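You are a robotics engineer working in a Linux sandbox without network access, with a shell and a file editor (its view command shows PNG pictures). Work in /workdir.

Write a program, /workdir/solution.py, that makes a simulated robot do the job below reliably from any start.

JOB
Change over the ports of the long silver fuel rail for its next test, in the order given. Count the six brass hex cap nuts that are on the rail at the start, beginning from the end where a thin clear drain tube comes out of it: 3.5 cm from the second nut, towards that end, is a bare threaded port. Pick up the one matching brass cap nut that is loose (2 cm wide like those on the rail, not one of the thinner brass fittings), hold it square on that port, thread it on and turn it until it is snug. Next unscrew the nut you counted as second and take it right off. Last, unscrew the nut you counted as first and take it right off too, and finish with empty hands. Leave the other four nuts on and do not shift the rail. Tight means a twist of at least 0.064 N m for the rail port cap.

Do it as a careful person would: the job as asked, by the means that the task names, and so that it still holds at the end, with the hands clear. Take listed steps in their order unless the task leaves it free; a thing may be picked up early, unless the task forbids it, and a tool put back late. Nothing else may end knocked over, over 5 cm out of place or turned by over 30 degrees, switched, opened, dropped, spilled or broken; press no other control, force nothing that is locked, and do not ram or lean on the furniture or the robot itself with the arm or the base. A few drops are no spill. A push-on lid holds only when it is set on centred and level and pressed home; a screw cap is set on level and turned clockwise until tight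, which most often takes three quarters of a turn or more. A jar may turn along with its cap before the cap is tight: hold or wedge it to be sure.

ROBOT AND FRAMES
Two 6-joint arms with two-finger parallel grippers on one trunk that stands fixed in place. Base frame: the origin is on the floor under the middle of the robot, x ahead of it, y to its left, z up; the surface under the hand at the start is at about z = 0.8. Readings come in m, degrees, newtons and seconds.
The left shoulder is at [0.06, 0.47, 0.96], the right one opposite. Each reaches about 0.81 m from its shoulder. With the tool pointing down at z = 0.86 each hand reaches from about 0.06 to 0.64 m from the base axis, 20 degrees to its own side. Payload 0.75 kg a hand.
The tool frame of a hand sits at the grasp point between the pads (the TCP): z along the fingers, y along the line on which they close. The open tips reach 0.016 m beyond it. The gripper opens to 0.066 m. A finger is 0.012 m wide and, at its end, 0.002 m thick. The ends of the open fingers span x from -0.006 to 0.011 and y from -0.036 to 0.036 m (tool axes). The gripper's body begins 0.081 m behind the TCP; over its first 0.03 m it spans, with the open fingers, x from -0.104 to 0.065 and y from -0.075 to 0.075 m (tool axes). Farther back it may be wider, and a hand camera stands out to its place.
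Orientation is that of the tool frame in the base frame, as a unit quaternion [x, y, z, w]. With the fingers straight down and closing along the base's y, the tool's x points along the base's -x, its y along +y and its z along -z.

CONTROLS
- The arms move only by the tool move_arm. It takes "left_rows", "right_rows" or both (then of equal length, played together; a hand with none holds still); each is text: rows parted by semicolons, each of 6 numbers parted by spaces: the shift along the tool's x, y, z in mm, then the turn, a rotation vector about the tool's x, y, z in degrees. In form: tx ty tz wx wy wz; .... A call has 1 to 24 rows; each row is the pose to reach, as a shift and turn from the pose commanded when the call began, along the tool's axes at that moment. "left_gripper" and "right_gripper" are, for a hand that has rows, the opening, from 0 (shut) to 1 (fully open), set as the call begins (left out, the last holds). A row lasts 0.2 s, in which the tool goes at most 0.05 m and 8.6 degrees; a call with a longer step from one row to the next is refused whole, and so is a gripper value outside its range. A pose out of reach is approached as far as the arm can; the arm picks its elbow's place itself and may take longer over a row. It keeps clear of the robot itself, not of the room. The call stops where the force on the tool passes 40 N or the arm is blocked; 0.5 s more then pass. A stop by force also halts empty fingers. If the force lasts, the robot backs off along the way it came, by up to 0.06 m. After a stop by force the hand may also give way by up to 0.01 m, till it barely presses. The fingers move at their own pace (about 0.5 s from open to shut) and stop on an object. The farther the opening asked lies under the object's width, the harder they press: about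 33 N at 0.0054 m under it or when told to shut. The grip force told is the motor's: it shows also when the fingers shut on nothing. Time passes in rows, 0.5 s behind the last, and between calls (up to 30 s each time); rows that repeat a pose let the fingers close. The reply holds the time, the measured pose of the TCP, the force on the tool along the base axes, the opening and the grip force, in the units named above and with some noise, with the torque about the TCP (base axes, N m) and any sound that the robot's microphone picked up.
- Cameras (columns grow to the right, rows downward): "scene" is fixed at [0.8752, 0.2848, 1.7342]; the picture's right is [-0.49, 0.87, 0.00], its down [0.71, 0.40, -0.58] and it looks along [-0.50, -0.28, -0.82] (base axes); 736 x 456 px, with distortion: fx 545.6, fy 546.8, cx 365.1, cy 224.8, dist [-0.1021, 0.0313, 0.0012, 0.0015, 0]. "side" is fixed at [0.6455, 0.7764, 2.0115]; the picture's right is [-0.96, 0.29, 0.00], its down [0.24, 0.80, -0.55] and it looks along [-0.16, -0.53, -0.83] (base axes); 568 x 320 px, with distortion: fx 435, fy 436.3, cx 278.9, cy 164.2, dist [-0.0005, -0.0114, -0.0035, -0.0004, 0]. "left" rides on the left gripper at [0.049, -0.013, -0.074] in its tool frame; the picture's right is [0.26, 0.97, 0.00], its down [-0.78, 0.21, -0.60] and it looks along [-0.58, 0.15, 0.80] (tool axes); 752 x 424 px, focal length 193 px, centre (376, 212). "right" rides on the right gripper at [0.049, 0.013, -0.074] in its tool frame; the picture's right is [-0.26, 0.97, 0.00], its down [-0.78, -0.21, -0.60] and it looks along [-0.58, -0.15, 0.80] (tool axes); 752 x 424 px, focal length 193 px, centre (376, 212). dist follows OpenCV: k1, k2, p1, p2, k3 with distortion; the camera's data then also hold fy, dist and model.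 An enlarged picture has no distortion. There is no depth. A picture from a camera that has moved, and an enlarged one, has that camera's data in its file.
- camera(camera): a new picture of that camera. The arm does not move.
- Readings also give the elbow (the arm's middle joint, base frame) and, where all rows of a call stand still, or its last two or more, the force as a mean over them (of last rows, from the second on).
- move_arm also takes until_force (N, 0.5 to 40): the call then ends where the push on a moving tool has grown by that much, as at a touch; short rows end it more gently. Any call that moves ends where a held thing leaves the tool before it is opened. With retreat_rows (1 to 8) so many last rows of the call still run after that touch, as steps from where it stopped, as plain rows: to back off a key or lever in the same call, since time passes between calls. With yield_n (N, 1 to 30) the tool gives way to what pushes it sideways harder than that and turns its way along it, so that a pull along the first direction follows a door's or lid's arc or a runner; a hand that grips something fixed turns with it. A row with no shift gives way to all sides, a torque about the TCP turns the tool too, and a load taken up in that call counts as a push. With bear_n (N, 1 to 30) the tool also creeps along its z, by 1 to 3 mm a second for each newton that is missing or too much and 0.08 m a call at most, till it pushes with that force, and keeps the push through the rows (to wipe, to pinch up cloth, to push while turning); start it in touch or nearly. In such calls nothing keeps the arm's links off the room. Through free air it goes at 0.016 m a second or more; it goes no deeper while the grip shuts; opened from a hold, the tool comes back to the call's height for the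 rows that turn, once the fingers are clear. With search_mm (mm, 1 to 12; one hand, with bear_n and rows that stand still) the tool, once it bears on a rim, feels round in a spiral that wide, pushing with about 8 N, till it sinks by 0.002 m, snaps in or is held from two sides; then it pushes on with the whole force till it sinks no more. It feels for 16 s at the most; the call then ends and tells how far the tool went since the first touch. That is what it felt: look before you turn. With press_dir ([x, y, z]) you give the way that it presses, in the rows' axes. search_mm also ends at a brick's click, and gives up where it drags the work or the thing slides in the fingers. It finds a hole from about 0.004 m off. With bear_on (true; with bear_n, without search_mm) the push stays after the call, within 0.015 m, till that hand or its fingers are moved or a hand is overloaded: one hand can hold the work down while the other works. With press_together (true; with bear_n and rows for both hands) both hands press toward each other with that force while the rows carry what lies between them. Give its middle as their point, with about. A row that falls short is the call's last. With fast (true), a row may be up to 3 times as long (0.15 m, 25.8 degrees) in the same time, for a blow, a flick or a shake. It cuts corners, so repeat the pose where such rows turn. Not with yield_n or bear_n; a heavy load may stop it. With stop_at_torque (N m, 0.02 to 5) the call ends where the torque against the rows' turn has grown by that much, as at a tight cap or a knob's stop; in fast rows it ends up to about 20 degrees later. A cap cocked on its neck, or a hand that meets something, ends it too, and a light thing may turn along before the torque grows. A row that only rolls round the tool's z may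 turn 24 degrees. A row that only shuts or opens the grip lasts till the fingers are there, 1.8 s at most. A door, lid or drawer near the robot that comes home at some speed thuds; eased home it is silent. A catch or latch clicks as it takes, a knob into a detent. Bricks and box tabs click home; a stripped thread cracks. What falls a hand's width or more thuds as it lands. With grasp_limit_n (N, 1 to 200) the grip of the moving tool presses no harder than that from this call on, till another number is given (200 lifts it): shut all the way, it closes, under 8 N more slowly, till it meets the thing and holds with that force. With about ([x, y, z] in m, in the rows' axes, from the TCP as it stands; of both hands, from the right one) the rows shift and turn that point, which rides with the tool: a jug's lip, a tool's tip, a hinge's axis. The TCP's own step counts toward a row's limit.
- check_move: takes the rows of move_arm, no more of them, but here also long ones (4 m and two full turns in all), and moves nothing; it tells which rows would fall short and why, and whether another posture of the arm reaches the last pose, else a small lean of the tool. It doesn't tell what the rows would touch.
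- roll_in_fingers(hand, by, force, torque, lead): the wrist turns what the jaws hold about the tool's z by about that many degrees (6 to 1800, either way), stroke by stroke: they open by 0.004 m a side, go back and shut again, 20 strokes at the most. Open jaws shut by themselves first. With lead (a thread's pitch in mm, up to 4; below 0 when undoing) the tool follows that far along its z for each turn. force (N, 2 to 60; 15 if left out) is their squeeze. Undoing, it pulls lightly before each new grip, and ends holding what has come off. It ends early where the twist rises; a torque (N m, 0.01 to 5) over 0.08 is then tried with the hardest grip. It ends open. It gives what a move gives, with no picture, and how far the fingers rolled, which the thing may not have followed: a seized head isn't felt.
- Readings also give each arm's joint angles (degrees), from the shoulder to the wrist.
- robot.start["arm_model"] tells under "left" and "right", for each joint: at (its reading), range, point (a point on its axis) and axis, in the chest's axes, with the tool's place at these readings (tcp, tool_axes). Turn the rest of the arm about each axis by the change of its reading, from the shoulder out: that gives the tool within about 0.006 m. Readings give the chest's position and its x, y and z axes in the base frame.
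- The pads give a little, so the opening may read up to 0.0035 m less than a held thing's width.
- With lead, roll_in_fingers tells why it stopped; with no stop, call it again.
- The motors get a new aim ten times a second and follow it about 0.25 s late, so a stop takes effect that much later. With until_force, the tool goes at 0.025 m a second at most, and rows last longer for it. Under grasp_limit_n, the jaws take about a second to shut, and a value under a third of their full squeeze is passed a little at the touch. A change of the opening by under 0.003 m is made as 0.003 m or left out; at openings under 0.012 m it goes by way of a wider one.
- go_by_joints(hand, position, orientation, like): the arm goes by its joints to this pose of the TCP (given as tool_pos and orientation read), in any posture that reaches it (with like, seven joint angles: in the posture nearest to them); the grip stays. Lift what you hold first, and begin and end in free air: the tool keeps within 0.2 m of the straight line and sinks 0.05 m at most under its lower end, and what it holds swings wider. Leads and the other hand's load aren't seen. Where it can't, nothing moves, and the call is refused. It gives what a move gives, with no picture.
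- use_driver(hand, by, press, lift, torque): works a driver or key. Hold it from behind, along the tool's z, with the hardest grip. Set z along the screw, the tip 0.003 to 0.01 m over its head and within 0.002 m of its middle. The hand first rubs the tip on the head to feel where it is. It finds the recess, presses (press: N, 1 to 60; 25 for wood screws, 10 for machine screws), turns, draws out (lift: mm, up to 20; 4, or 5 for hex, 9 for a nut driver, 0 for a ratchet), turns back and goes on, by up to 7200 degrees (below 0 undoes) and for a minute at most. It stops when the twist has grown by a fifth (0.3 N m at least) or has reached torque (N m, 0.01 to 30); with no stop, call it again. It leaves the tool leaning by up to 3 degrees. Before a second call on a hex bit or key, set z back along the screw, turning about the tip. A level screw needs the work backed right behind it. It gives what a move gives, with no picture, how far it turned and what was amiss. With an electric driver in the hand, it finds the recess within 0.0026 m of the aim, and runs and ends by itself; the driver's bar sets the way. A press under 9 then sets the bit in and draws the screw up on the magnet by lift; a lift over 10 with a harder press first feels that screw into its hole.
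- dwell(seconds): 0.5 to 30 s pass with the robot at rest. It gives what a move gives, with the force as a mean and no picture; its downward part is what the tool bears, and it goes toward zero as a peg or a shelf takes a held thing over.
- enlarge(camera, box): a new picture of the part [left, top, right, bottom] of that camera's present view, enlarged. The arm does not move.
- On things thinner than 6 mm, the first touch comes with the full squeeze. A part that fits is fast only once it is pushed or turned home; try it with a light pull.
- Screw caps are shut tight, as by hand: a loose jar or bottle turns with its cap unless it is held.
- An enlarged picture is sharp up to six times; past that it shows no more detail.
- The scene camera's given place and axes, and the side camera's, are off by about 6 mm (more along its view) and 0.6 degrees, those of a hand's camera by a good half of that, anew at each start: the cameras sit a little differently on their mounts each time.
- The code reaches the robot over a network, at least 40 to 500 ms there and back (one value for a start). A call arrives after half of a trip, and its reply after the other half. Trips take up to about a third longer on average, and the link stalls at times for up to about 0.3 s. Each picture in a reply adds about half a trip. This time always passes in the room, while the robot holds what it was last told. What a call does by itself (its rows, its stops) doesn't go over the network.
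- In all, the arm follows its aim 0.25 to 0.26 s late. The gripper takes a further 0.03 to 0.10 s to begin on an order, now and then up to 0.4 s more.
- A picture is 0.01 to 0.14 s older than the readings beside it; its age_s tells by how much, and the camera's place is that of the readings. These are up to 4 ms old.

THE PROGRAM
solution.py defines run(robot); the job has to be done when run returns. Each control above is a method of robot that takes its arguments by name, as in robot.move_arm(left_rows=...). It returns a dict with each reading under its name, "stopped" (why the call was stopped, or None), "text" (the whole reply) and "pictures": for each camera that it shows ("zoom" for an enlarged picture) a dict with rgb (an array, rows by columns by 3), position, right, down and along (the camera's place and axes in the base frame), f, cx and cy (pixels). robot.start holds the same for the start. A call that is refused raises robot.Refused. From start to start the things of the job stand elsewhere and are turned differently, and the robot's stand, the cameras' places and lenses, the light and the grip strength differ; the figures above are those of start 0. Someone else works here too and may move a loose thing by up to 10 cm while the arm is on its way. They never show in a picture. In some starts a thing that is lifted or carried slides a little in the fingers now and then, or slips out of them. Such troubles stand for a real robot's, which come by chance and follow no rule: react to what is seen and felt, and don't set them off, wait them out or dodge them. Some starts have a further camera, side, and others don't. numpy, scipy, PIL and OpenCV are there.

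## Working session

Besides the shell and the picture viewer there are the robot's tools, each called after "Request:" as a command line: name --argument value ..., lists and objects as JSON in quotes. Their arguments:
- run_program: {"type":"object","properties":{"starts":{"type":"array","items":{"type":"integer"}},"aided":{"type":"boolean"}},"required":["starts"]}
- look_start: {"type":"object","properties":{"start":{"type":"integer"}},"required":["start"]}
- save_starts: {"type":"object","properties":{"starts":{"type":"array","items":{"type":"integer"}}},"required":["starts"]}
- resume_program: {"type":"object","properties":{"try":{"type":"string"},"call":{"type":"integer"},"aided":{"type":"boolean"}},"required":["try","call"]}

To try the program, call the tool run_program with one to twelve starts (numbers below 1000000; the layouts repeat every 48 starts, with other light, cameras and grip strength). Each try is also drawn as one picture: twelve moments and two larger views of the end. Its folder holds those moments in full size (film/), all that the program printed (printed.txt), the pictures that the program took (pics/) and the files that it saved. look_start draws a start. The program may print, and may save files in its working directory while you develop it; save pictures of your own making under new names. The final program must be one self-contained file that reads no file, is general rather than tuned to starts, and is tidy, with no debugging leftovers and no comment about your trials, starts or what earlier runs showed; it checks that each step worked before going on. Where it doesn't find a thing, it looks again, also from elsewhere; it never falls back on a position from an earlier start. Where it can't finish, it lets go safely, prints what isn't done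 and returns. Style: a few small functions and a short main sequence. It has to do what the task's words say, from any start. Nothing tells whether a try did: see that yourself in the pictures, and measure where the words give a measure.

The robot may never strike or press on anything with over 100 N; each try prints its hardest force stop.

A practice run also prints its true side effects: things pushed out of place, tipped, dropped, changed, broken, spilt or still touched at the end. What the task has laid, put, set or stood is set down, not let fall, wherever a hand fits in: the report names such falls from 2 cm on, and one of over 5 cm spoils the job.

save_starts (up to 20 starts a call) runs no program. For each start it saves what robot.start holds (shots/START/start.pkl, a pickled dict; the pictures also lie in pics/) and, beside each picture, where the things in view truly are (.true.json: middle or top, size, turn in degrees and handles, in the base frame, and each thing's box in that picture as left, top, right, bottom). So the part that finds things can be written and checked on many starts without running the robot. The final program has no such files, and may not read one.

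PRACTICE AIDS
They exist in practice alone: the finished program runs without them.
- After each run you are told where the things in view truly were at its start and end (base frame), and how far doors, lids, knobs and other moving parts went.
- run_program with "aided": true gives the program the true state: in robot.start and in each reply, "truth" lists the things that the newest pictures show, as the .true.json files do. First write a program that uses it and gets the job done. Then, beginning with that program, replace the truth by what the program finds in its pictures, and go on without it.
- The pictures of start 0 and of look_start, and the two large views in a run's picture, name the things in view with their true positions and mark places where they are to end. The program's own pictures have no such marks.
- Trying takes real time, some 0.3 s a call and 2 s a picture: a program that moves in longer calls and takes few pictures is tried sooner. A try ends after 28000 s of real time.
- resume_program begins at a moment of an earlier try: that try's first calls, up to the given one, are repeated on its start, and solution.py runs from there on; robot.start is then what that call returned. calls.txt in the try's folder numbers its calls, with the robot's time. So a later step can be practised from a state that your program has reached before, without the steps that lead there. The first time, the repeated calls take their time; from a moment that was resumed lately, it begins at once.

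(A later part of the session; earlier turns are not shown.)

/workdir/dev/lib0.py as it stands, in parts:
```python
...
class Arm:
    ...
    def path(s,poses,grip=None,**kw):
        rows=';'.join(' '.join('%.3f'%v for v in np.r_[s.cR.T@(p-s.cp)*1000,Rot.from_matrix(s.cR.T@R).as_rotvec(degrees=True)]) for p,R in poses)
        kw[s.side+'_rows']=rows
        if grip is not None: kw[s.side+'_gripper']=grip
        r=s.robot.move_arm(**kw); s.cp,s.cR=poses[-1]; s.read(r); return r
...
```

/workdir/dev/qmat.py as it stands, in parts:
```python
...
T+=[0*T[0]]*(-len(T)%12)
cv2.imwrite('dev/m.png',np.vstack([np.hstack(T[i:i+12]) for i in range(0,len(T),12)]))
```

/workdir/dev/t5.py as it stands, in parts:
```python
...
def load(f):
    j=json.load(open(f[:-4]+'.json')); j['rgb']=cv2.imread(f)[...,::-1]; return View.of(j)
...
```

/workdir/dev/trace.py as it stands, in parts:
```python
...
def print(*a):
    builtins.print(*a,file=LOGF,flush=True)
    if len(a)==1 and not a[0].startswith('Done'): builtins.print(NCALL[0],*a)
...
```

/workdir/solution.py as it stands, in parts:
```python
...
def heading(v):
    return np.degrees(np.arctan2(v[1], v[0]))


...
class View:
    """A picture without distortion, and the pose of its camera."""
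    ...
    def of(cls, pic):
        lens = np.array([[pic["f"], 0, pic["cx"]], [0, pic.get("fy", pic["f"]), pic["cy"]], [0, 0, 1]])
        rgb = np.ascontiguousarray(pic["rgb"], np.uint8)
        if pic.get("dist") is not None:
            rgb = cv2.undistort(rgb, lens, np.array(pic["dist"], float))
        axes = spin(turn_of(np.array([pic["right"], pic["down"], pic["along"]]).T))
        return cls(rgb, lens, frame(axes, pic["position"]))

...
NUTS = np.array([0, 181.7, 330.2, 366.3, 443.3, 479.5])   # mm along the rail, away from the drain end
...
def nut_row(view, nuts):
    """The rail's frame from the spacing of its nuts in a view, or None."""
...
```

Request:
run_program --starts '[153,154,155,156,157,158,159,160,161,162,163,164]'

```text
start 153: the program ran to its end; ended at 524 s after 331 calls; force stops 0; side effects: none; picture: runs/033_start153/film.png
truly, at the start (base frame, m): fuel rail assembly middle [0.548, 0.139, 0.844], turned -180.0 degrees; rail port cap middle [0.464, 0.256, 0.879], turned -180.0 degrees; rail port cap middle [0.468, -0.074, 0.879], turned -180.0 degrees; rail port cap middle [0.464, 0.292, 0.879], turned -180.0 degrees; rail port cap middle [0.466, 0.108, 0.879], turned -180.0 degrees; rail port cap middle [0.463, 0.369, 0.879], turned -180.0 degrees; rail drain tube middle [0.303, -0.188, 0.816]; holder drain tube middle [0.525, 0.172, 0.845]; rail port cap middle [0.35, 0.05, 0.811], turned -90.0 degrees; rail port cap middle [0.462, 0.405, 0.879], turned -180.0 degrees; small centring ring middle [0.734, 0.171, 0.807], turned -90.0 degrees; two-clip lead housing middle [0.701, 0.366, 0.808], turned -179.0 degrees
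truly, at the end (base frame, m): fuel rail assembly middle [0.548, 0.139, 0.844], turned -180.0 degrees; rail port cap middle [0.462, 0.405, 0.879], turned -180.0 degrees; rail port cap middle [0.463, 0.369, 0.879], turned -180.0 degrees; rail port cap middle [0.464, 0.292, 0.879], turned -180.0 degrees; rail port cap middle [0.464, 0.256, 0.879], turned -180.0 degrees; socket latch button middle [0.65, -0.465, 0.883], slid to -0.0 (shut 0.0, open 0.004); rail drain tube middle [0.304, -0.188, 0.816]; test key middle [0.658, -0.589, 0.863], slid to -0.0 (shut 0.0, open 0.002); holder drain tube middle [0.525, 0.172, 0.845]; crocodile clip middle [0.685, 0.577, 0.804], turned -90.0 degrees; clip jaw lever middle [0.685, 0.59, 0.804], turned to -0.0 degrees (shut 0.0, open 26.0); two-clip lead middle [0.705, 0.477, 0.802]; two-clip lead middle [0.711, 0.475, 0.803]; two-clip lead housing middle [0.701, 0.366, 0.808], turned -179.0 degrees; rail port cap middle [0.564, -0.156, 0.811], turned -110.0 degrees; rail port cap middle [0.467, 0.074, 0.879], turned -102.0 degrees
truly, parts that move: clip jaw lever turns from 0 (shut) to 26 (open) degrees: -0 at the start, -0 to -0 on the way, -0 at the end; socket latch button slides from 0 (shut) to 4 (open) mm: -0 at the start, -0 to -0 on the way, -0 at the end; test key slides from 0 (shut) to 2 (open) mm: -0 at the start, -0 to -0 on the way, -0 at the end
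The cap nut came tight after 736 degrees.
Done: cap the bare port tightly.
Done: take off the second nut.
Done: take off the first nut.
Done: empty the hands.

start 154: the program ran to its end; ended at 590 s after 447 calls; force stops 0; side effects: none; picture: runs/033_start154/film.png
truly, at the start (base frame, m): fuel rail assembly middle [0.466, -0.085, 0.844], turned 2.0 degrees; rail port cap middle [0.3, -0.15, 0.811], turned -90.0 degrees; rail port cap middle [0.538, 0.13, 0.879], turned 2.0 degrees; holder drain tube middle [0.49, -0.117, 0.845]; rail port cap middle [0.554, -0.199, 0.879], turned 2.0 degrees; rail port cap middle [0.556, -0.235, 0.879], turned 2.0 degrees; rail port cap middle [0.547, -0.051, 0.879], turned 2.0 degrees; rail port cap middle [0.56, -0.312, 0.879], turned 2.0 degrees; rail port cap middle [0.561, -0.348, 0.879], turned 2.0 degrees; two-clip lead housing middle [0.651, 0.166, 0.808], turned -179.0 degrees; A15 lead housing middle [0.688, 0.172, 0.808], turned -180.0 degrees; two-clip lead middle [0.655, 0.277, 0.802]; two-clip lead middle [0.661, 0.275, 0.803]; large centring ring middle [0.683, -0.132, 0.807], turned -90.0 degrees; drilled centring ring middle [0.689, -0.245, 0.807], turned -90.0 degrees
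truly, at the end (base frame, m): fuel rail assembly middle [0.466, -0.085, 0.844], turned 2.0 degrees; rail port cap middle [0.561, -0.348, 0.879], turned 2.0 degrees; rail port cap middle [0.56, -0.312, 0.879], turned 2.0 degrees; rail port cap middle [0.556, -0.235, 0.879], turned 2.0 degrees; socket latch button middle [0.6, -0.665, 0.883], slid to -0.0 (shut 0.0, open 0.004); rail port cap middle [0.401, 0.185, 0.811], turned 21.0 degrees; rail port cap middle [0.554, -0.199, 0.879], turned 2.0 degrees; crocodile clip middle [0.635, 0.377, 0.804], turned -90.0 degrees; clip jaw lever middle [0.67, 0.396, 0.804], turned to -0.0 degrees (shut 0.0, open 26.0); crocodile clip middle [0.676, 0.387, 0.804], turned -90.0 degrees; A15 big round plug middle [0.694, 0.364, 0.809], turned 5.0 degrees; wiring loom middle [0.701, 0.605, 0.818], turned -90.0 degrees; holder drain tube middle [0.49, -0.117, 0.845]; two-clip lead middle [0.655, 0.277, 0.802]; rail port cap middle [0.394, 0.102, 0.811], turned 34.0 degrees; two-clip lead middle [0.661, 0.275, 0.803]
truly, parts that move: clip jaw lever turns from 0 (shut) to 26 (open) degrees: -0 at the start, -0 to -0 on the way, -0 at the end; clip jaw lever turns from 0 (shut) to 26 (open) degrees: -0 at the start, -0 to -0 on the way, -0 at the end; clip jaw lever turns from 0 (shut) to 26 (open) degrees: -0 at the start, -0 to -0 on the way, -0 at the end; socket latch button slides from 0 (shut) to 4 (open) mm: -0 at the start, -0 to -0 on the way, -0 at the end; test key slides from 0 (shut) to 2 (open) mm: -0 at the start, -0 to -0 on the way, -0 at the end
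The cap nut came tight after 737 degrees.
Done: cap the bare port tightly.
Done: take off the second nut.
Done: take off the first nut.
Done: empty the hands.

start 155: the program ran to its end; ended at 557 s after 316 calls; force stops 0; side effects: none; picture: runs/033_start155/film.png
truly, at the start (base frame, m): fuel rail assembly middle [0.479, 0.127, 0.844], turned 177.0 degrees; rail port cap middle [0.389, -0.082, 0.879], turned 177.0 degrees; rail port cap middle [0.396, 0.1, 0.879], turned 177.0 degrees; rail port cap middle [0.401, 0.248, 0.879], turned 177.0 degrees; rail port cap middle [0.402, 0.284, 0.879], turned 177.0 degrees; holder drain tube middle [0.458, 0.161, 0.845]; rail port cap middle [0.3, 0.05, 0.811], turned -90.0 degrees; rail port cap middle [0.405, 0.361, 0.879], turned 177.0 degrees; rail drain tube middle [0.213, -0.176, 0.841]; rail port cap middle [0.406, 0.397, 0.879], turned 177.0 degrees; drilled centring ring middle [0.689, -0.045, 0.807], turned -90.0 degrees; large centring ring middle [0.683, 0.068, 0.807], turned -90.0 degrees; small centring ring middle [0.684, 0.171, 0.807], turned -90.0 degrees
truly, at the end (base frame, m): fuel rail assembly middle [0.479, 0.127, 0.844], turned 177.0 degrees; rail port cap middle [0.406, 0.397, 0.879], turned 177.0 degrees; rail port cap middle [0.405, 0.361, 0.879], turned 177.0 degrees; rail port cap middle [0.402, 0.284, 0.879], turned 177.0 degrees; rail port cap middle [0.401, 0.248, 0.879], turned 177.0 degrees; socket latch button middle [0.6, -0.465, 0.883], slid to -0.0 (shut 0.0, open 0.004); test key middle [0.608, -0.589, 0.863], slid to -0.0 (shut 0.0, open 0.002); rail port cap middle [0.52, 0.291, 0.811], turned -113.0 degrees; power key middle [0.608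, -0.644, 0.863], slid to -0.0 (shut 0.0, open 0.002); rail drain tube middle [0.213, -0.176, 0.841]; ohm key middle [0.657, -0.618, 0.863], slid to -0.0 (shut 0.0, open 0.002); holder drain tube middle [0.458, 0.161, 0.845]; crocodile clip middle [0.635, 0.577, 0.804], turned -90.0 degrees; two-clip lead middle [0.655, 0.477, 0.802]; clip jaw lever middle [0.635, 0.59, 0.804], turned to -0.0 degrees (shut 0.0, open 26.0); two-clip lead middle [0.661, 0.475, 0.803]
truly, parts that move: clip jaw lever turns from 0 (shut) to 26 (open) degrees: -0 at the start, -0 to -0 on the way, -0 at the end; socket latch button slides from 0 (shut) to 4 (open) mm: -0 at the start, -0 to -0 on the way, -0 at the end; test key slides from 0 (shut) to 2 (open) mm: -0 at the start, -0 to -0 on the way, -0 at the end; power key slides from 0 (shut) to 2 (open) mm: -0 at the start, -0 to -0 on the way, -0 at the end; ohm key slides from 0 (shut) to 2 (open) mm: -0 at the start, -0 to -0 on the way, -0 at the end
The cap nut came tight after 720 degrees.
Done: cap the bare port tightly.
Done: take off the second nut.
Done: take off the first nut.
Done: empty the hands.

start 156: the program ran to its end; ended at 38 s after 46 calls; force stops 0; side effects: none; picture: runs/033_start156/film.png
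truly, at the start (base frame, m): fuel rail assembly middle [0.514, 0.074, 0.844], turned 177.0 degrees; rail port cap middle [0.43, 0.047, 0.879], turned 177.0 degrees; rail port cap middle [0.437, 0.196, 0.879], turned 177.0 degrees; rail port cap middle [0.438, 0.232, 0.879], turned 177.0 degrees; holder drain tube middle [0.493, 0.108, 0.845]; rail port cap middle [0.35, 0.0, 0.811], turned -90.0 degrees; rail port cap middle [0.423, -0.134, 0.879], turned 177.0 degrees; rail drain tube middle [0.246, -0.225, 0.838]; rail port cap middle [0.441, 0.309, 0.879], turned 177.0 degrees; rail port cap middle [0.443, 0.345, 0.879], turned 177.0 degrees
truly, at the end (base frame, m): fuel rail assembly middle [0.514, 0.074, 0.844], turned 177.0 degrees; rail port cap middle [0.443, 0.345, 0.879], turned 177.0 degrees; rail port cap middle [0.441, 0.309, 0.879], turned 177.0 degrees; rail port cap middle [0.438, 0.232, 0.879], turned 177.0 degrees; rail port cap middle [0.437, 0.196, 0.879], turned 177.0 degrees; rail drain tube middle [0.246, -0.225, 0.838]; socket latch button middle [0.65, -0.515, 0.883], slid to -0.0 (shut 0.0, open 0.004); rail port cap middle [0.423, -0.134, 0.879], turned 177.0 degrees; test key middle [0.658, -0.639, 0.863], slid to -0.0 (shut 0.0, open 0.002); crocodile clip middle [0.685, 0.527, 0.804], turned -90.0 degrees; clip jaw lever middle [0.685, 0.54, 0.804], turned to -0.0 degrees (shut 0.0, open 26.0); power key middle [0.658, -0.694, 0.863], slid to -0.0 (shut 0.0, open 0.002); two-clip lead middle [0.705, 0.427, 0.802]; holder drain tube middle [0.493, 0.108, 0.845]; two-clip lead middle [0.711, 0.425, 0.803]; clip jaw lever middle [0.72, 0.546, 0.804], turned to -0.0 degrees (shut 0.0, open 26.0)
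truly, parts that move: clip jaw lever turns from 0 (shut) to 26 (open) degrees: -0 at the start, -0 to -0 on the way, -0 at the end; clip jaw lever turns from 0 (shut) to 26 (open) degrees: -0 at the start, -0 to -0 on the way, -0 at the end; socket latch button slides from 0 (shut) to 4 (open) mm: -0 at the start, -0 to -0 on the way, -0 at the end; test key slides from 0 (shut) to 2 (open) mm: -0 at the start, -0 to -0 on the way, -0 at the end; clip jaw lever turns from 0 (shut) to 26 (open) degrees: -0 at the start, -0 to -0 on the way, -0 at the end; power key slides from 0 (shut) to 2 (open) mm: -0 at the start, -0 to -0 on the way, -0 at the end; ohm key slides from 0 (shut) to 2 (open) mm: -0 at the start, -0 to -0 on the way, -0 at the end
cap_port: the port and the second nut were not told apart
cap_port: the port and the second nut were not told apart
cap_port: the left hand does not see the nut
cap_port: the port and the second nut were not told apart
cap_port: the port and the second nut were not told apart
Not done: cap the bare port tightly, take off the second nut, take off the first nut, empty the hands (the port and the second nut were not told apart).

start 157: the program ran to its end; ended at 566 s after 319 calls; force stops 0; side effects: none; picture: runs/033_start157/film.png
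truly, at the start (base frame, m): fuel rail assembly middle [0.568, 0.134, 0.844], turned 178.0 degrees; rail port cap middle [0.48, -0.076, 0.879], turned 178.0 degrees; rail drain tube middle [0.314, -0.176, 0.797]; rail port cap middle [0.4, 0.0, 0.811], turned -90.0 degrees; rail port cap middle [0.485, 0.106, 0.879], turned 178.0 degrees; rail port cap middle [0.493, 0.404, 0.879], turned 178.0 degrees; holder drain tube middle [0.546, 0.167, 0.845]; rail port cap middle [0.489, 0.254, 0.879], turned 178.0 degrees; rail port cap middle [0.492, 0.368, 0.879], turned 178.0 degrees
truly, at the end (base frame, m): fuel rail assembly middle [0.568, 0.134, 0.844], turned 178.0 degrees; rail port cap middle [0.493, 0.404, 0.879], turned 178.0 degrees; rail port cap middle [0.492, 0.368, 0.879], turned 178.0 degrees; rail port cap middle [0.49, 0.291, 0.879], turned 178.0 degrees; rail port cap middle [0.489, 0.254, 0.879], turned 178.0 degrees; socket latch button middle [0.7, -0.515, 0.883], slid to -0.0 (shut 0.0, open 0.004); rail drain tube middle [0.314, -0.176, 0.797]; holder drain tube middle [0.546, 0.167, 0.845]; test key middle [0.708, -0.639, 0.863], slid to -0.0 (shut 0.0, open 0.002); rail port cap middle [0.388, 0.098, 0.811], turned 105.0 degrees
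truly, parts that move: socket latch button slides from 0 (shut) to 4 (open) mm: -0 at the start, -0 to -0 on the way, -0 at the end; test key slides from 0 (shut) to 2 (open) mm: -0 at the start, -0 to -0 on the way, -0 at the end
The cap nut came tight after 720 degrees.
Done: cap the bare port tightly.
Done: take off the second nut.
Done: take off the first nut.
Done: empty the hands.

start 158: the program ran to its end; ended at 557 s after 438 calls; force stops 0; side effects: none; picture: runs/033_start158/film.png
truly, at the start (base frame, m): fuel rail assembly middle [0.462, -0.011, 0.844], turned -3.0 degrees; rail port cap middle [0.3, -0.15, 0.811], turned -90.0 degrees; rail port cap middle [0.539, -0.168, 0.879], turned -3.0 degrees; rail port cap middle [0.54, -0.132, 0.879], turned -3.0 degrees; holder drain tube middle [0.483, -0.045, 0.845]; rail port cap middle [0.536, -0.245, 0.879], turned -3.0 degrees; rail port cap middle [0.535, -0.281, 0.879], turned -3.0 degrees; rail port cap middle [0.545, 0.016, 0.879], turned -3.0 degrees; rail port cap middle [0.552, 0.198, 0.879], turned -3.0 degrees; large centring ring middle [0.683, -0.132, 0.807], turned -90.0 degrees; drilled centring ring middle [0.689, -0.245, 0.807], turned -90.0 degrees; small centring ring middle [0.684, -0.029, 0.807], turned -90.0 degrees
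truly, at the end (base frame, m): fuel rail assembly middle [0.462, -0.011, 0.844], turned -3.0 degrees; rail port cap middle [0.447, 0.289, 0.811], turned 35.0 degrees; rail port cap middle [0.535, -0.281, 0.879], turned -3.0 degrees; rail port cap middle [0.536, -0.245, 0.879], turned -3.0 degrees; socket latch button middle [0.6, -0.665, 0.883], slid to -0.0 (shut 0.0, open 0.004); crocodile clip middle [0.635, 0.377, 0.804], turned -90.0 degrees; rail port cap middle [0.363, 0.155, 0.811], turned 4.0 degrees; rail port cap middle [0.539, -0.168, 0.879], turned -3.0 degrees; crocodile clip middle [0.676, 0.387, 0.804], turned -90.0 degrees; A15 big round plug middle [0.694, 0.364, 0.809], turned 5.0 degrees; rail port cap middle [0.54, -0.132, 0.879], turned -3.0 degrees; two-clip lead middle [0.654, 0.277, 0.802]; wiring loom middle [0.7, 0.606, 0.818], turned -90.0 degrees; two-clip lead middle [0.661, 0.275, 0.803]; A14 big round plug middle [0.72, 0.361, 0.809], turned -1.0 degrees; test key middle [0.608, -0.789, 0.863], slid to -0.0 (shut 0.0, open 0.002)
truly, parts that move: clip jaw lever turns from 0 (shut) to 26 (open) degrees: -0 at the start, -0 to -0 on the way, -0 at the end; clip jaw lever turns from 0 (shut) to 26 (open) degrees: -0 at the start, -0 to -0 on the way, -0 at the end; socket latch button slides from 0 (shut) to 4 (open) mm: -0 at the start, -0 to -0 on the way, -0 at the end; test key slides from 0 (shut) to 2 (open) mm: -0 at the start, -0 to -0 on the way, -0 at the end; clip jaw lever turns from 0 (shut) to 26 (open) degrees: -0 at the start, -0 to -0 on the way, -0 at the end
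The cap nut came tight after 738 degrees.
Done: cap the bare port tightly.
Done: take off the second nut.
Done: take off the first nut.
Done: empty the hands.

start 159: the program ran to its end; ended at 465 s after 317 calls; force stops 0; side effects: none; picture: runs/033_start159/film.png
truly, at the start (base frame, m): fuel rail assembly middle [0.45, 0.045, 0.844], turned -179.0 degrees; rail port cap middle [0.369, 0.012, 0.879], turned -179.0 degrees; rail port cap middle [0.374, -0.169, 0.879], turned -179.0 degrees; rail port cap middle [0.364, 0.161, 0.879], turned -179.0 degrees; rail port cap middle [0.363, 0.197, 0.879], turned -179.0 degrees; holder drain tube middle [0.427, 0.077, 0.845]; rail port cap middle [0.3, 0.0, 0.811], turned -90.0 degrees; rail port cap middle [0.361, 0.274, 0.879], turned -179.0 degrees; rail drain tube middle [0.205, -0.282, 0.841]; rail port cap middle [0.359, 0.31, 0.879], turned -179.0 degrees
truly, at the end (base frame, m): fuel rail assembly middle [0.45, 0.045, 0.844], turned -179.0 degrees; rail port cap middle [0.359, 0.31, 0.879], turned -179.0 degrees; rail port cap middle [0.361, 0.274, 0.879], turned -179.0 degrees; socket latch button middle [0.6, -0.515, 0.883], slid to -0.0 (shut 0.0, open 0.004); rail drain tube middle [0.205, -0.282, 0.841]; rail port cap middle [0.363, 0.197, 0.879], turned -179.0 degrees; rail port cap middle [0.364, 0.161, 0.879], turned -179.0 degrees; test key middle [0.608, -0.639, 0.863], slid to -0.0 (shut 0.0, open 0.002); crocodile clip middle [0.635, 0.527, 0.804], turned -90.0 degrees; clip jaw lever middle [0.635, 0.54, 0.804], turned to -0.0 degrees (shut 0.0, open 26.0); rail port cap middle [0.29, -0.156, 0.811], turned -132.0 degrees; two-clip lead middle [0.655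, 0.427, 0.802]; two-clip lead middle [0.661, 0.425, 0.803]; clip jaw lever middle [0.67, 0.546, 0.804], turned to -0.0 degrees (shut 0.0, open 26.0); crocodile clip middle [0.676, 0.537, 0.804], turned -90.0 degrees; two-clip lead housing middle [0.651, 0.316, 0.808], turned -179.0 degrees
truly, parts that move: clip jaw lever turns from 0 (shut) to 26 (open) degrees: -0 at the start, -0 to -0 on the way, -0 at the end; clip jaw lever turns from 0 (shut) to 26 (open) degrees: -0 at the start, -0 to -0 on the way, -0 at the end; socket latch button slides from 0 (shut) to 4 (open) mm: -0 at the start, -0 to -0 on the way, -0 at the end; test key slides from 0 (shut) to 2 (open) mm: -0 at the start, -0 to -0 on the way, -0 at the end; ohm key slides from 0 (shut) to 2 (open) mm: -0 at the start, -0 to -0 on the way, -0 at the end; clip jaw lever turns from 0 (shut) to 26 (open) degrees: -0 at the start, -0 to -0 on the way, -0 at the end
The cap nut came tight after 719 degrees.
Done: cap the bare port tightly.
Done: take off the second nut.
Done: take off the first nut.
Done: empty the hands.

start 160: the program ran to its end; ended at 561 s after 407 calls; force stops 0; side effects: none; picture: runs/033_start160/film.png
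truly, at the start (base frame, m): fuel rail assembly middle [0.473, -0.191, 0.844], turned -1.0 degrees; rail port cap middle [0.556, 0.02, 0.879], turned -1.0 degrees; rail port cap middle [0.3, -0.25, 0.811], turned -90.0 degrees; rail port cap middle [0.555, -0.161, 0.879], turned -1.0 degrees; holder drain tube middle [0.495, -0.224, 0.845]; rail port cap middle [0.555, -0.31, 0.879], turned -1.0 degrees; rail port cap middle [0.555, -0.346, 0.879], turned -1.0 degrees; rail port cap middle [0.555, -0.423, 0.879], turned -1.0 degrees; two-clip lead housing middle [0.651, 0.066, 0.808], turned -179.0 degrees; rail port cap middle [0.555, -0.459, 0.879], turned -1.0 degrees
truly, at the end (base frame, m): fuel rail assembly middle [0.473, -0.191, 0.844], turned -1.0 degrees; rail port cap middle [0.555, -0.459, 0.879], turned -1.0 degrees; rail port cap middle [0.555, -0.423, 0.879], turned -1.0 degrees; rail port cap middle [0.422, -0.34, 0.811], turned 28.0 degrees; rail port cap middle [0.555, -0.346, 0.879], turned -1.0 degrees; rail port cap middle [0.555, -0.31, 0.879], turned -1.0 degrees; holder drain tube middle [0.495, -0.224, 0.845]; wiring loom middle [0.701, 0.505, 0.818], turned -90.0 degrees; clip jaw lever middle [0.635, 0.29, 0.804], turned to -0.0 degrees (shut 0.0, open 26.0); crocodile clip middle [0.635, 0.277, 0.804], turned -90.0 degrees; socket latch button middle [0.6, -0.765, 0.883], slid to -0.0 (shut 0.0, open 0.004); rail port cap middle [0.556, -0.127, 0.879], turned -142.0 degrees; clip jaw lever middle [0.67, 0.296, 0.804], turned to -0.0 degrees (shut 0.0, open 26.0); drilled centring ring middle [0.689, -0.345, 0.807], turned -90.0 degrees; crocodile clip middle [0.676, 0.287, 0.804], turned -90.0 degrees
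truly, parts that move: clip jaw lever turns from 0 (shut) to 26 (open) degrees: -0 at the start, -0 to -0 on the way, -0 at the end; clip jaw lever turns from 0 (shut) to 26 (open) degrees: -0 at the start, -0 to -0 on the way, -0 at the end; socket latch button slides from 0 (shut) to 4 (open) mm: -0 at the start, -0 to -0 on the way, -0 at the end; clip jaw lever turns from 0 (shut) to 26 (open) degrees: -0 at the start, -0 to -0 on the way, -0 at the end
The cap nut came tight after 734 degrees.
Done: cap the bare port tightly.
Done: take off the second nut.
Done: take off the first nut.
Done: empty the hands.

start 161: the program ran to its end; ended at 721 s after 478 calls; force stops 0; side effects: none; picture: runs/033_start161/film.png
truly, at the start (base frame, m): fuel rail assembly middle [0.513, -0.033, 0.844], turned 0.0 degrees; rail port cap middle [0.35, -0.1, 0.811], turned -90.0 degrees; holder drain tube middle [0.536, -0.066, 0.845]; rail port cap middle [0.597, -0.15, 0.879], turned 0.0 degrees; rail port cap middle [0.597, -0.187, 0.879], turned 0.0 degrees; rail port cap middle [0.595, -0.002, 0.879], turned 0.0 degrees; rail port cap middle [0.598, -0.264, 0.879], turned 0.0 degrees; rail port cap middle [0.598, -0.3, 0.879], turned 0.0 degrees; rail port cap middle [0.593, 0.18, 0.879], turned 0.0 degrees
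truly, at the end (base frame, m): fuel rail assembly middle [0.513, -0.033, 0.844], turned 0.0 degrees; rail port cap middle [0.445, 0.287, 0.811], turned -29.0 degrees; rail port cap middle [0.598, -0.3, 0.879], turned 0.0 degrees; rail port cap middle [0.598, -0.264, 0.879], turned 0.0 degrees; socket latch button middle [0.65, -0.615, 0.883], slid to -0.0 (shut 0.0, open 0.004); clip jaw lever middle [0.685, 0.44, 0.804], turned to -0.0 degrees (shut 0.0, open 26.0); crocodile clip middle [0.685, 0.427, 0.804], turned -90.0 degrees; rail port cap middle [0.597, -0.187, 0.879], turned 0.0 degrees; rail port cap middle [0.435, 0.128, 0.811], turned -4.0 degrees; rail port cap middle [0.597, -0.15, 0.879], turned 0.0 degrees; clip jaw lever middle [0.72, 0.446, 0.804], turned to -0.0 degrees (shut 0.0, open 26.0); crocodile clip middle [0.726, 0.437, 0.804], turned -90.0 degrees; test key middle [0.658, -0.739, 0.863], slid to -0.0 (shut 0.0, open 0.002); two-clip lead middle [0.704, 0.327, 0.802]
truly, parts that move: clip jaw lever turns from 0 (shut) to 26 (open) degrees: -0 at the start, -0 to -0 on the way, -0 at the end; clip jaw lever turns from 0 (shut) to 26 (open) degrees: -0 at the start, -0 to -0 on the way, -0 at the end; socket latch button slides from 0 (shut) to 4 (open) mm: -0 at the start, -0 to -0 on the way, -0 at the end; test key slides from 0 (shut) to 2 (open) mm: -0 at the start, -0 to -0 on the way, -0 at the end; clip jaw lever turns from 0 (shut) to 26 (open) degrees: -0 at the start, -0 to -0 on the way, -0 at the end
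The cap nut came tight after 733 degrees.
Done: cap the bare port tightly.
Done: take off the second nut.
Done: take off the first nut.
Done: empty the hands.

start 162: the program ran to its end; ended at 582 s after 424 calls; force stops 0; side effects: none; picture: runs/033_start162/film.png
truly, at the start (base frame, m): fuel rail assembly middle [0.564, 0.065, 0.844], turned -178.0 degrees; rail port cap middle [0.476, 0.18, 0.879], turned -178.0 degrees; rail port cap middle [0.475, 0.216, 0.879], turned -178.0 degrees; rail port cap middle [0.483, 0.031, 0.879], turned -178.0 degrees; rail port cap middle [0.471, 0.293, 0.879], turned -178.0 degrees; holder drain tube middle [0.54, 0.097, 0.845]; rail port cap middle [0.47, 0.329, 0.879], turned -178.0 degrees; rail port cap middle [0.4, -0.05, 0.811], turned -90.0 degrees; rail port cap middle [0.491, -0.15, 0.879], turned -178.0 degrees; rail drain tube middle [0.329, -0.263, 0.806]
truly, at the end (base frame, m): fuel rail assembly middle [0.564, 0.065, 0.844], turned -178.0 degrees; rail port cap middle [0.47, 0.329, 0.879], turned -178.0 degrees; rail port cap middle [0.472, 0.293, 0.879], turned -178.0 degrees; rail drain tube middle [0.329, -0.263, 0.806]; rail port cap middle [0.475, 0.216, 0.879], turned -178.0 degrees; rail port cap middle [0.477, 0.18, 0.879], turned -178.0 degrees; rail port cap middle [0.566, -0.261, 0.811], turned -157.0 degrees; socket latch button middle [0.7, -0.565, 0.883], slid to -0.0 (shut 0.0, open 0.004); rail port cap middle [0.609, 0.222, 0.811], turned -169.0 degrees
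truly, parts that move: socket latch button slides from 0 (shut) to 4 (open) mm: -0 at the start, -0 to -0 on the way, -0 at the end; clip jaw lever turns from 0 (shut) to 26 (open) degrees: -0 at the start, -0 to -0 on the way, -0 at the end; test key slides from 0 (shut) to 2 (open) mm: -0 at the start, -0 to -0 on the way, -0 at the end
The cap nut came tight after 735 degrees.
Done: cap the bare port tightly.
Done: take off the second nut.
Done: take off the first nut.
Done: empty the hands.

start 163: the program ran to its end; ended at 669 s after 484 calls; force stops 0; side effects: none; picture: runs/033_start163/film.png
truly, at the start (base frame, m): fuel rail assembly middle [0.523, -0.013, 0.844], turned -4.0 degrees; rail port cap middle [0.35, -0.1, 0.811], turned -90.0 degrees; holder drain tube middle [0.543, -0.047, 0.845]; rail port cap middle [0.598, -0.136, 0.879], turned -4.0 degrees; rail port cap middle [0.596, -0.172, 0.879], turned -4.0 degrees; rail port cap middle [0.607, 0.012, 0.879], turned -4.0 degrees; rail port cap middle [0.591, -0.249, 0.879], turned -4.0 degrees; rail port cap middle [0.618, 0.193, 0.879], turned -4.0 degrees; rail port cap middle [0.589, -0.285, 0.879], turned -4.0 degrees
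truly, at the end (base frame, m): fuel rail assembly middle [0.523, -0.013, 0.844], turned -4.0 degrees; rail port cap middle [0.505, 0.328, 0.811], turned -16.0 degrees; rail port cap middle [0.589, -0.285, 0.879], turned -4.0 degrees; rail port cap middle [0.591, -0.249, 0.879], turned -4.0 degrees; socket latch button middle [0.65, -0.615, 0.883], slid to -0.0 (shut 0.0, open 0.004); crocodile clip middle [0.685, 0.427, 0.804], turned -90.0 degrees; rail port cap middle [0.4, 0.129, 0.811], turned -2.0 degrees; rail port cap middle [0.596, -0.172, 0.879], turned -4.0 degrees; rail port cap middle [0.598, -0.136, 0.879], turned -4.0 degrees; test key middle [0.658, -0.739, 0.863], slid to -0.0 (shut 0.0, open 0.002)
truly, parts that move: clip jaw lever turns from 0 (shut) to 26 (open) degrees: -0 at the start, -0 to -0 on the way, -0 at the end; clip jaw lever turns from 0 (shut) to 26 (open) degrees: -0 at the start, -0 to -0 on the way, -0 at the end; socket latch button slides from 0 (shut) to 4 (open) mm: -0 at the start, -0 to -0 on the way, -0 at the end; test key slides from 0 (shut) to 2 (open) mm: -0 at the start, -0 to -0 on the way, -0 at the end; clip jaw lever turns from 0 (shut) to 26 (open) degrees: -0 at the start, -0 to -0 on the way, -0 at the end
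The cap nut came tight after 734 degrees.
Done: cap the bare port tightly.
Done: take off the second nut.
Done: take off the first nut.
Done: empty the hands.

start 164: the program ran to its end; ended at 520 s after 370 calls; force stops 0; side effects: none; picture: runs/033_start164/film.png
truly, at the start (base frame, m): fuel rail assembly middle [0.503, 0.125, 0.844], turned 180.0 degrees; rail port cap middle [0.421, 0.094, 0.879], turned 180.0 degrees; rail port cap middle [0.422, -0.087, 0.879], turned 180.0 degrees; rail port cap middle [0.42, 0.243, 0.879], turned 180.0 degrees; rail drain tube middle [0.25, -0.189, 0.837]; rail port cap middle [0.42, 0.279, 0.879], turned 180.0 degrees; holder drain tube middle [0.48, 0.158, 0.845]; rail port cap middle [0.35, -0.05, 0.811], turned -90.0 degrees; rail port cap middle [0.419, 0.356, 0.879], turned 180.0 degrees; rail port cap middle [0.419, 0.392, 0.879], turned 180.0 degrees
truly, at the end (base frame, m): fuel rail assembly middle [0.503, 0.125, 0.844], turned 180.0 degrees; rail port cap middle [0.419, 0.392, 0.879], turned 180.0 degrees; rail port cap middle [0.419, 0.356, 0.879], turned 180.0 degrees; rail port cap middle [0.42, 0.279, 0.879], turned 180.0 degrees; rail port cap middle [0.42, 0.243, 0.879], turned 180.0 degrees; rail port cap middle [0.534, 0.288, 0.811], turned -73.0 degrees; socket latch button middle [0.65, -0.565, 0.883], slid to -0.0 (shut 0.0, open 0.004); rail drain tube middle [0.25, -0.189, 0.837]; rail port cap middle [0.489, -0.187, 0.811], turned -151.0 degrees; holder drain tube middle [0.48, 0.158, 0.845]; crocodile clip middle [0.685, 0.477, 0.804], turned -90.0 degrees; clip jaw lever middle [0.685, 0.49, 0.804], turned to -0.0 degrees (shut 0.0, open 26.0);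 test key middle [0.658, -0.689, 0.863], slid to -0.0 (shut 0.0, open 0.002); two-clip lead middle [0.705, 0.377, 0.802]; clip jaw lever middle [0.72, 0.496, 0.804], turned to -0.0 degrees (shut 0.0, open 26.0); two-clip lead middle [0.711, 0.375, 0.803]
truly, parts that move: clip jaw lever turns from 0 (shut) to 26 (open) degrees: -0 at the start, -0 to -0 on the way, -0 at the end; clip jaw lever turns from 0 (shut) to 26 (open) degrees: -0 at the start, -0 to -0 on the way, -0 at the end; socket latch button slides from 0 (shut) to 4 (open) mm: -0 at the start, -0 to -0 on the way, -0 at the end; test key slides from 0 (shut) to 2 (open) mm: -0 at the start, -0 to -0 on the way, -0 at the end; power key slides from 0 (shut) to 2 (open) mm: -0 at the start, -0 to -0 on the way, -0 at the end; clip jaw lever turns from 0 (shut) to 26 (open) degrees: -0 at the start, -0 to -0 on the way, -0 at the end
The cap nut came tight after 720 degrees.
Done: cap the bare port tightly.
Done: take off the second nut.
Done: take off the first nut.
Done: empty the hands.
```

```bash
cd /workdir; cat > dev/q156.py <<'E'
import cv2,numpy as np,json,sys,glob
sys.path.insert(0,'.')
from solution import *
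np.set_printoptions(precision=3,suppress=True)
def V(n):
    p=json.load(open(n[:-4]+'.json'));p['rgb']=cv2.imread(n)[...,::-1];return View.of(p)
fs=[f for f in sorted(glob.glob('runs/033_start156/pics/*.png')) if '000_' not in f]
print([f.split('/')[-1][:-4] for f in fs])
for f in fs:
    if 'zoom' not in f: r=nut_row(V(f),NUTS);print(f,None if r is None else (r[:3,3],heading(r[:3,0])))
T=[]
for f in fs[2:11]:
    t=cv2.resize(cv2.imread(f),(500,282),interpolation=cv2.INTER_AREA);cv2.putText(t,f.split('/')[-1],(4,274),0,.5,(0,255,255));T.append(t)
cv2.imwrite('dev/m.png',np.vstack([np.hstack(T[i:i+3]) for i in range(0,len(T),3)]))
E
python3 dev/q156.py
```

```text
['003_zoom', '007_zoom', '008_scene', '011_zoom', '012_zoom', '013_zoom', '015_zoom', '016_zoom', '017_zoom', '020_zoom', '021_zoom', '023_zoom', '024_zoom', '025_zoom', '026_zoom', '030_zoom', '031_zoom', '032_zoom', '033_zoom', '037_zoom', '038_zoom', '039_zoom', '040_zoom', '041_zoom', '042_zoom', '046_zoom', '047_zoom', '048_zoom', '049_zoom', '050_zoom', '051_zoom']
runs/033_start156/pics/008_scene.png (array([ 0.42 , -0.121,  0.8  ]), np.float64(88.54148588871927))
```

View /workdir/dev/m.png

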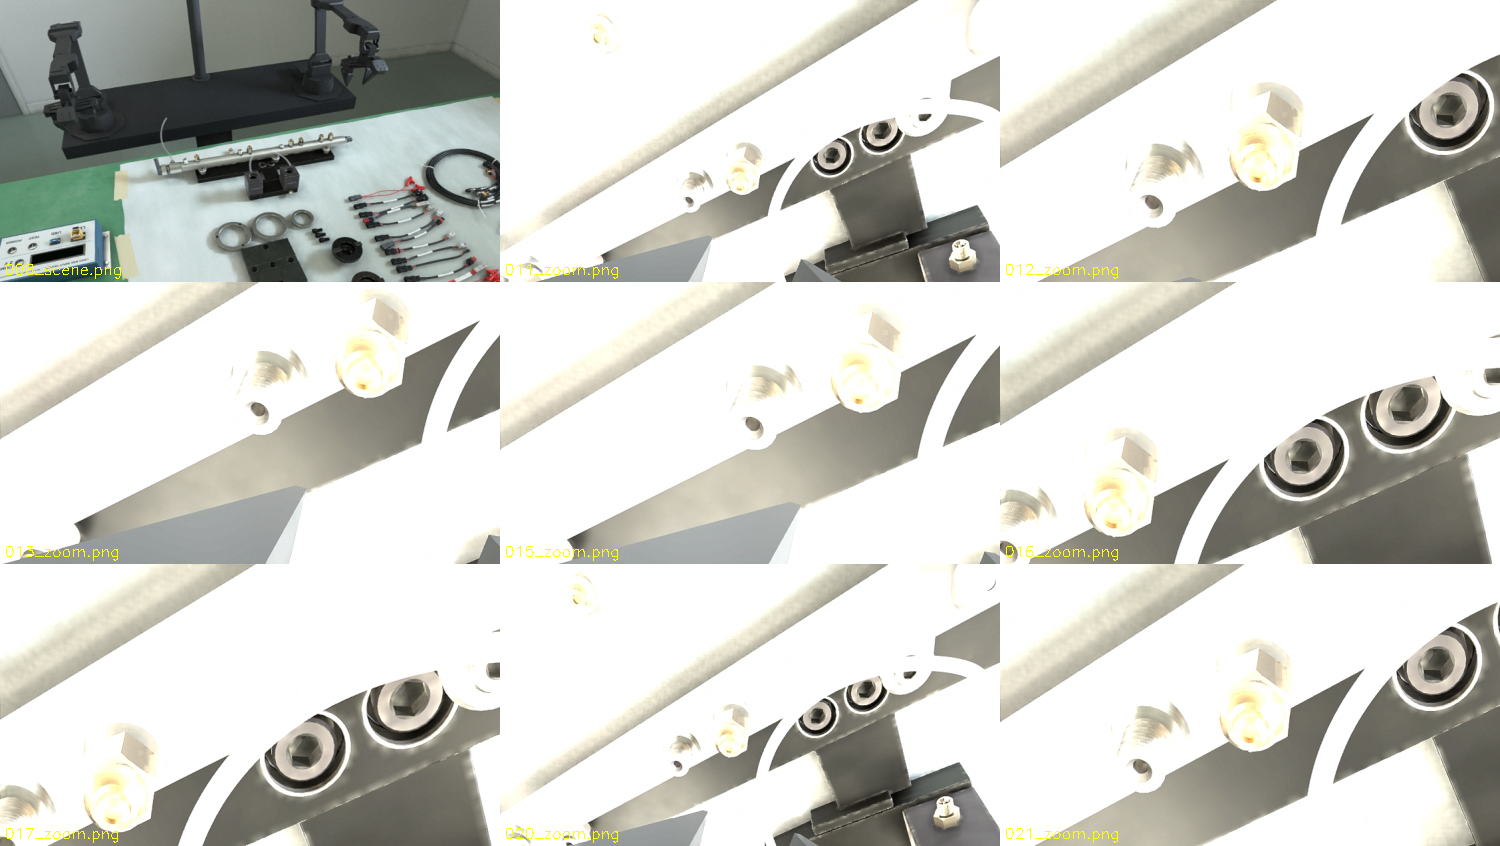

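```bash
cd /workdir; ls; ls dev; ls runs | tail -20; wc -l src/*; cat runs/033_start156/printed.txt; ls runs/033_start156/pics
```

```text
dev
pics
runs
shots
solution.py
src
start0
boxes.py
brief.py
build.sh
cand.py
crops.py
dbg.py
e1.py
e10.py
e2.py
e20.py
e21.py
e22.py
e23.py
e3.py
e4.py
e5.py
e6.py
e7.py
e8.py
e9.py
e_findonly.py
e_nofixed.py
e_noside.py
ed.py
fing.py
fing2.py
kin.py
lib0.py
lint.py
m.png
m126.png
m2.png
mont.py
ov.py
q126.py
q151.py
q156.py
qmat.py
qreg.py
rect.py
shape.py
shape2.py
slides.py
span.sh
src_018
src_020
src_024
src_026
src_027
src_028
src_029
src_032
summ.py
t1.py
t2.py
t3.py
t4.py
t5.py
t6.py
t7.py
t8.py
trace.py
tri.py
truth.py
032_start110
032_start126
032_start151
032_start49
032_start62
032_start94
032_start96
032_start98
033_start153
033_start154
033_start155
033_start156
033_start157
033_start158
033_start159
033_start160
033_start161
033_start162
033_start163
033_start164
  119 src/a_geom.py
  196 src/b_fit.py
  259 src/c_hand.py
  122 src/d_rail.py
  167 src/e_find.py
  295 src/f_job.py
 1158 total
cap_port: the port and the second nut were not told apart
cap_port: the port and the second nut were not told apart
cap_port: the left hand does not see the nut
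cap_port: the port and the second nut were not told apart
cap_port: the port and the second nut were not told apart
Not done: cap the bare port tightly, take off the second nut, take off the first nut, empty the hands (the port and the second nut were not told apart).
000_left.json
000_left.png
000_right.json
000_right.png
000_scene.json
000_scene.png
000_side.json
000_side.png
003_zoom.json
003_zoom.png
007_zoom.json
007_zoom.png
008_scene.json
008_scene.png
011_zoom.json
011_zoom.png
012_zoom.json
012_zoom.png
013_zoom.json
013_zoom.png
015_zoom.json
015_zoom.png
016_zoom.json
016_zoom.png
017_zoom.json
017_zoom.png
020_zoom.json
020_zoom.png
021_zoom.json
021_zoom.png
023_zoom.json
023_zoom.png
024_zoom.json
024_zoom.png
025_zoom.json
025_zoom.png
026_zoom.json
026_zoom.png
030_zoom.json
030_zoom.png
031_zoom.json
031_zoom.png
032_zoom.json
032_zoom.png
033_zoom.json
033_zoom.png
037_zoom.json
037_zoom.png
038_zoom.json
038_zoom.png
039_zoom.json
039_zoom.png
040_zoom.json
040_zoom.png
041_zoom.json
041_zoom.png
042_zoom.json
042_zoom.png
046_zoom.json
046_zoom.png
047_zoom.json
047_zoom.png
048_zoom.json
048_zoom.png
049_zoom.json
049_zoom.png
050_zoom.json
050_zoom.png
051_zoom.json
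051_zoom.png
```

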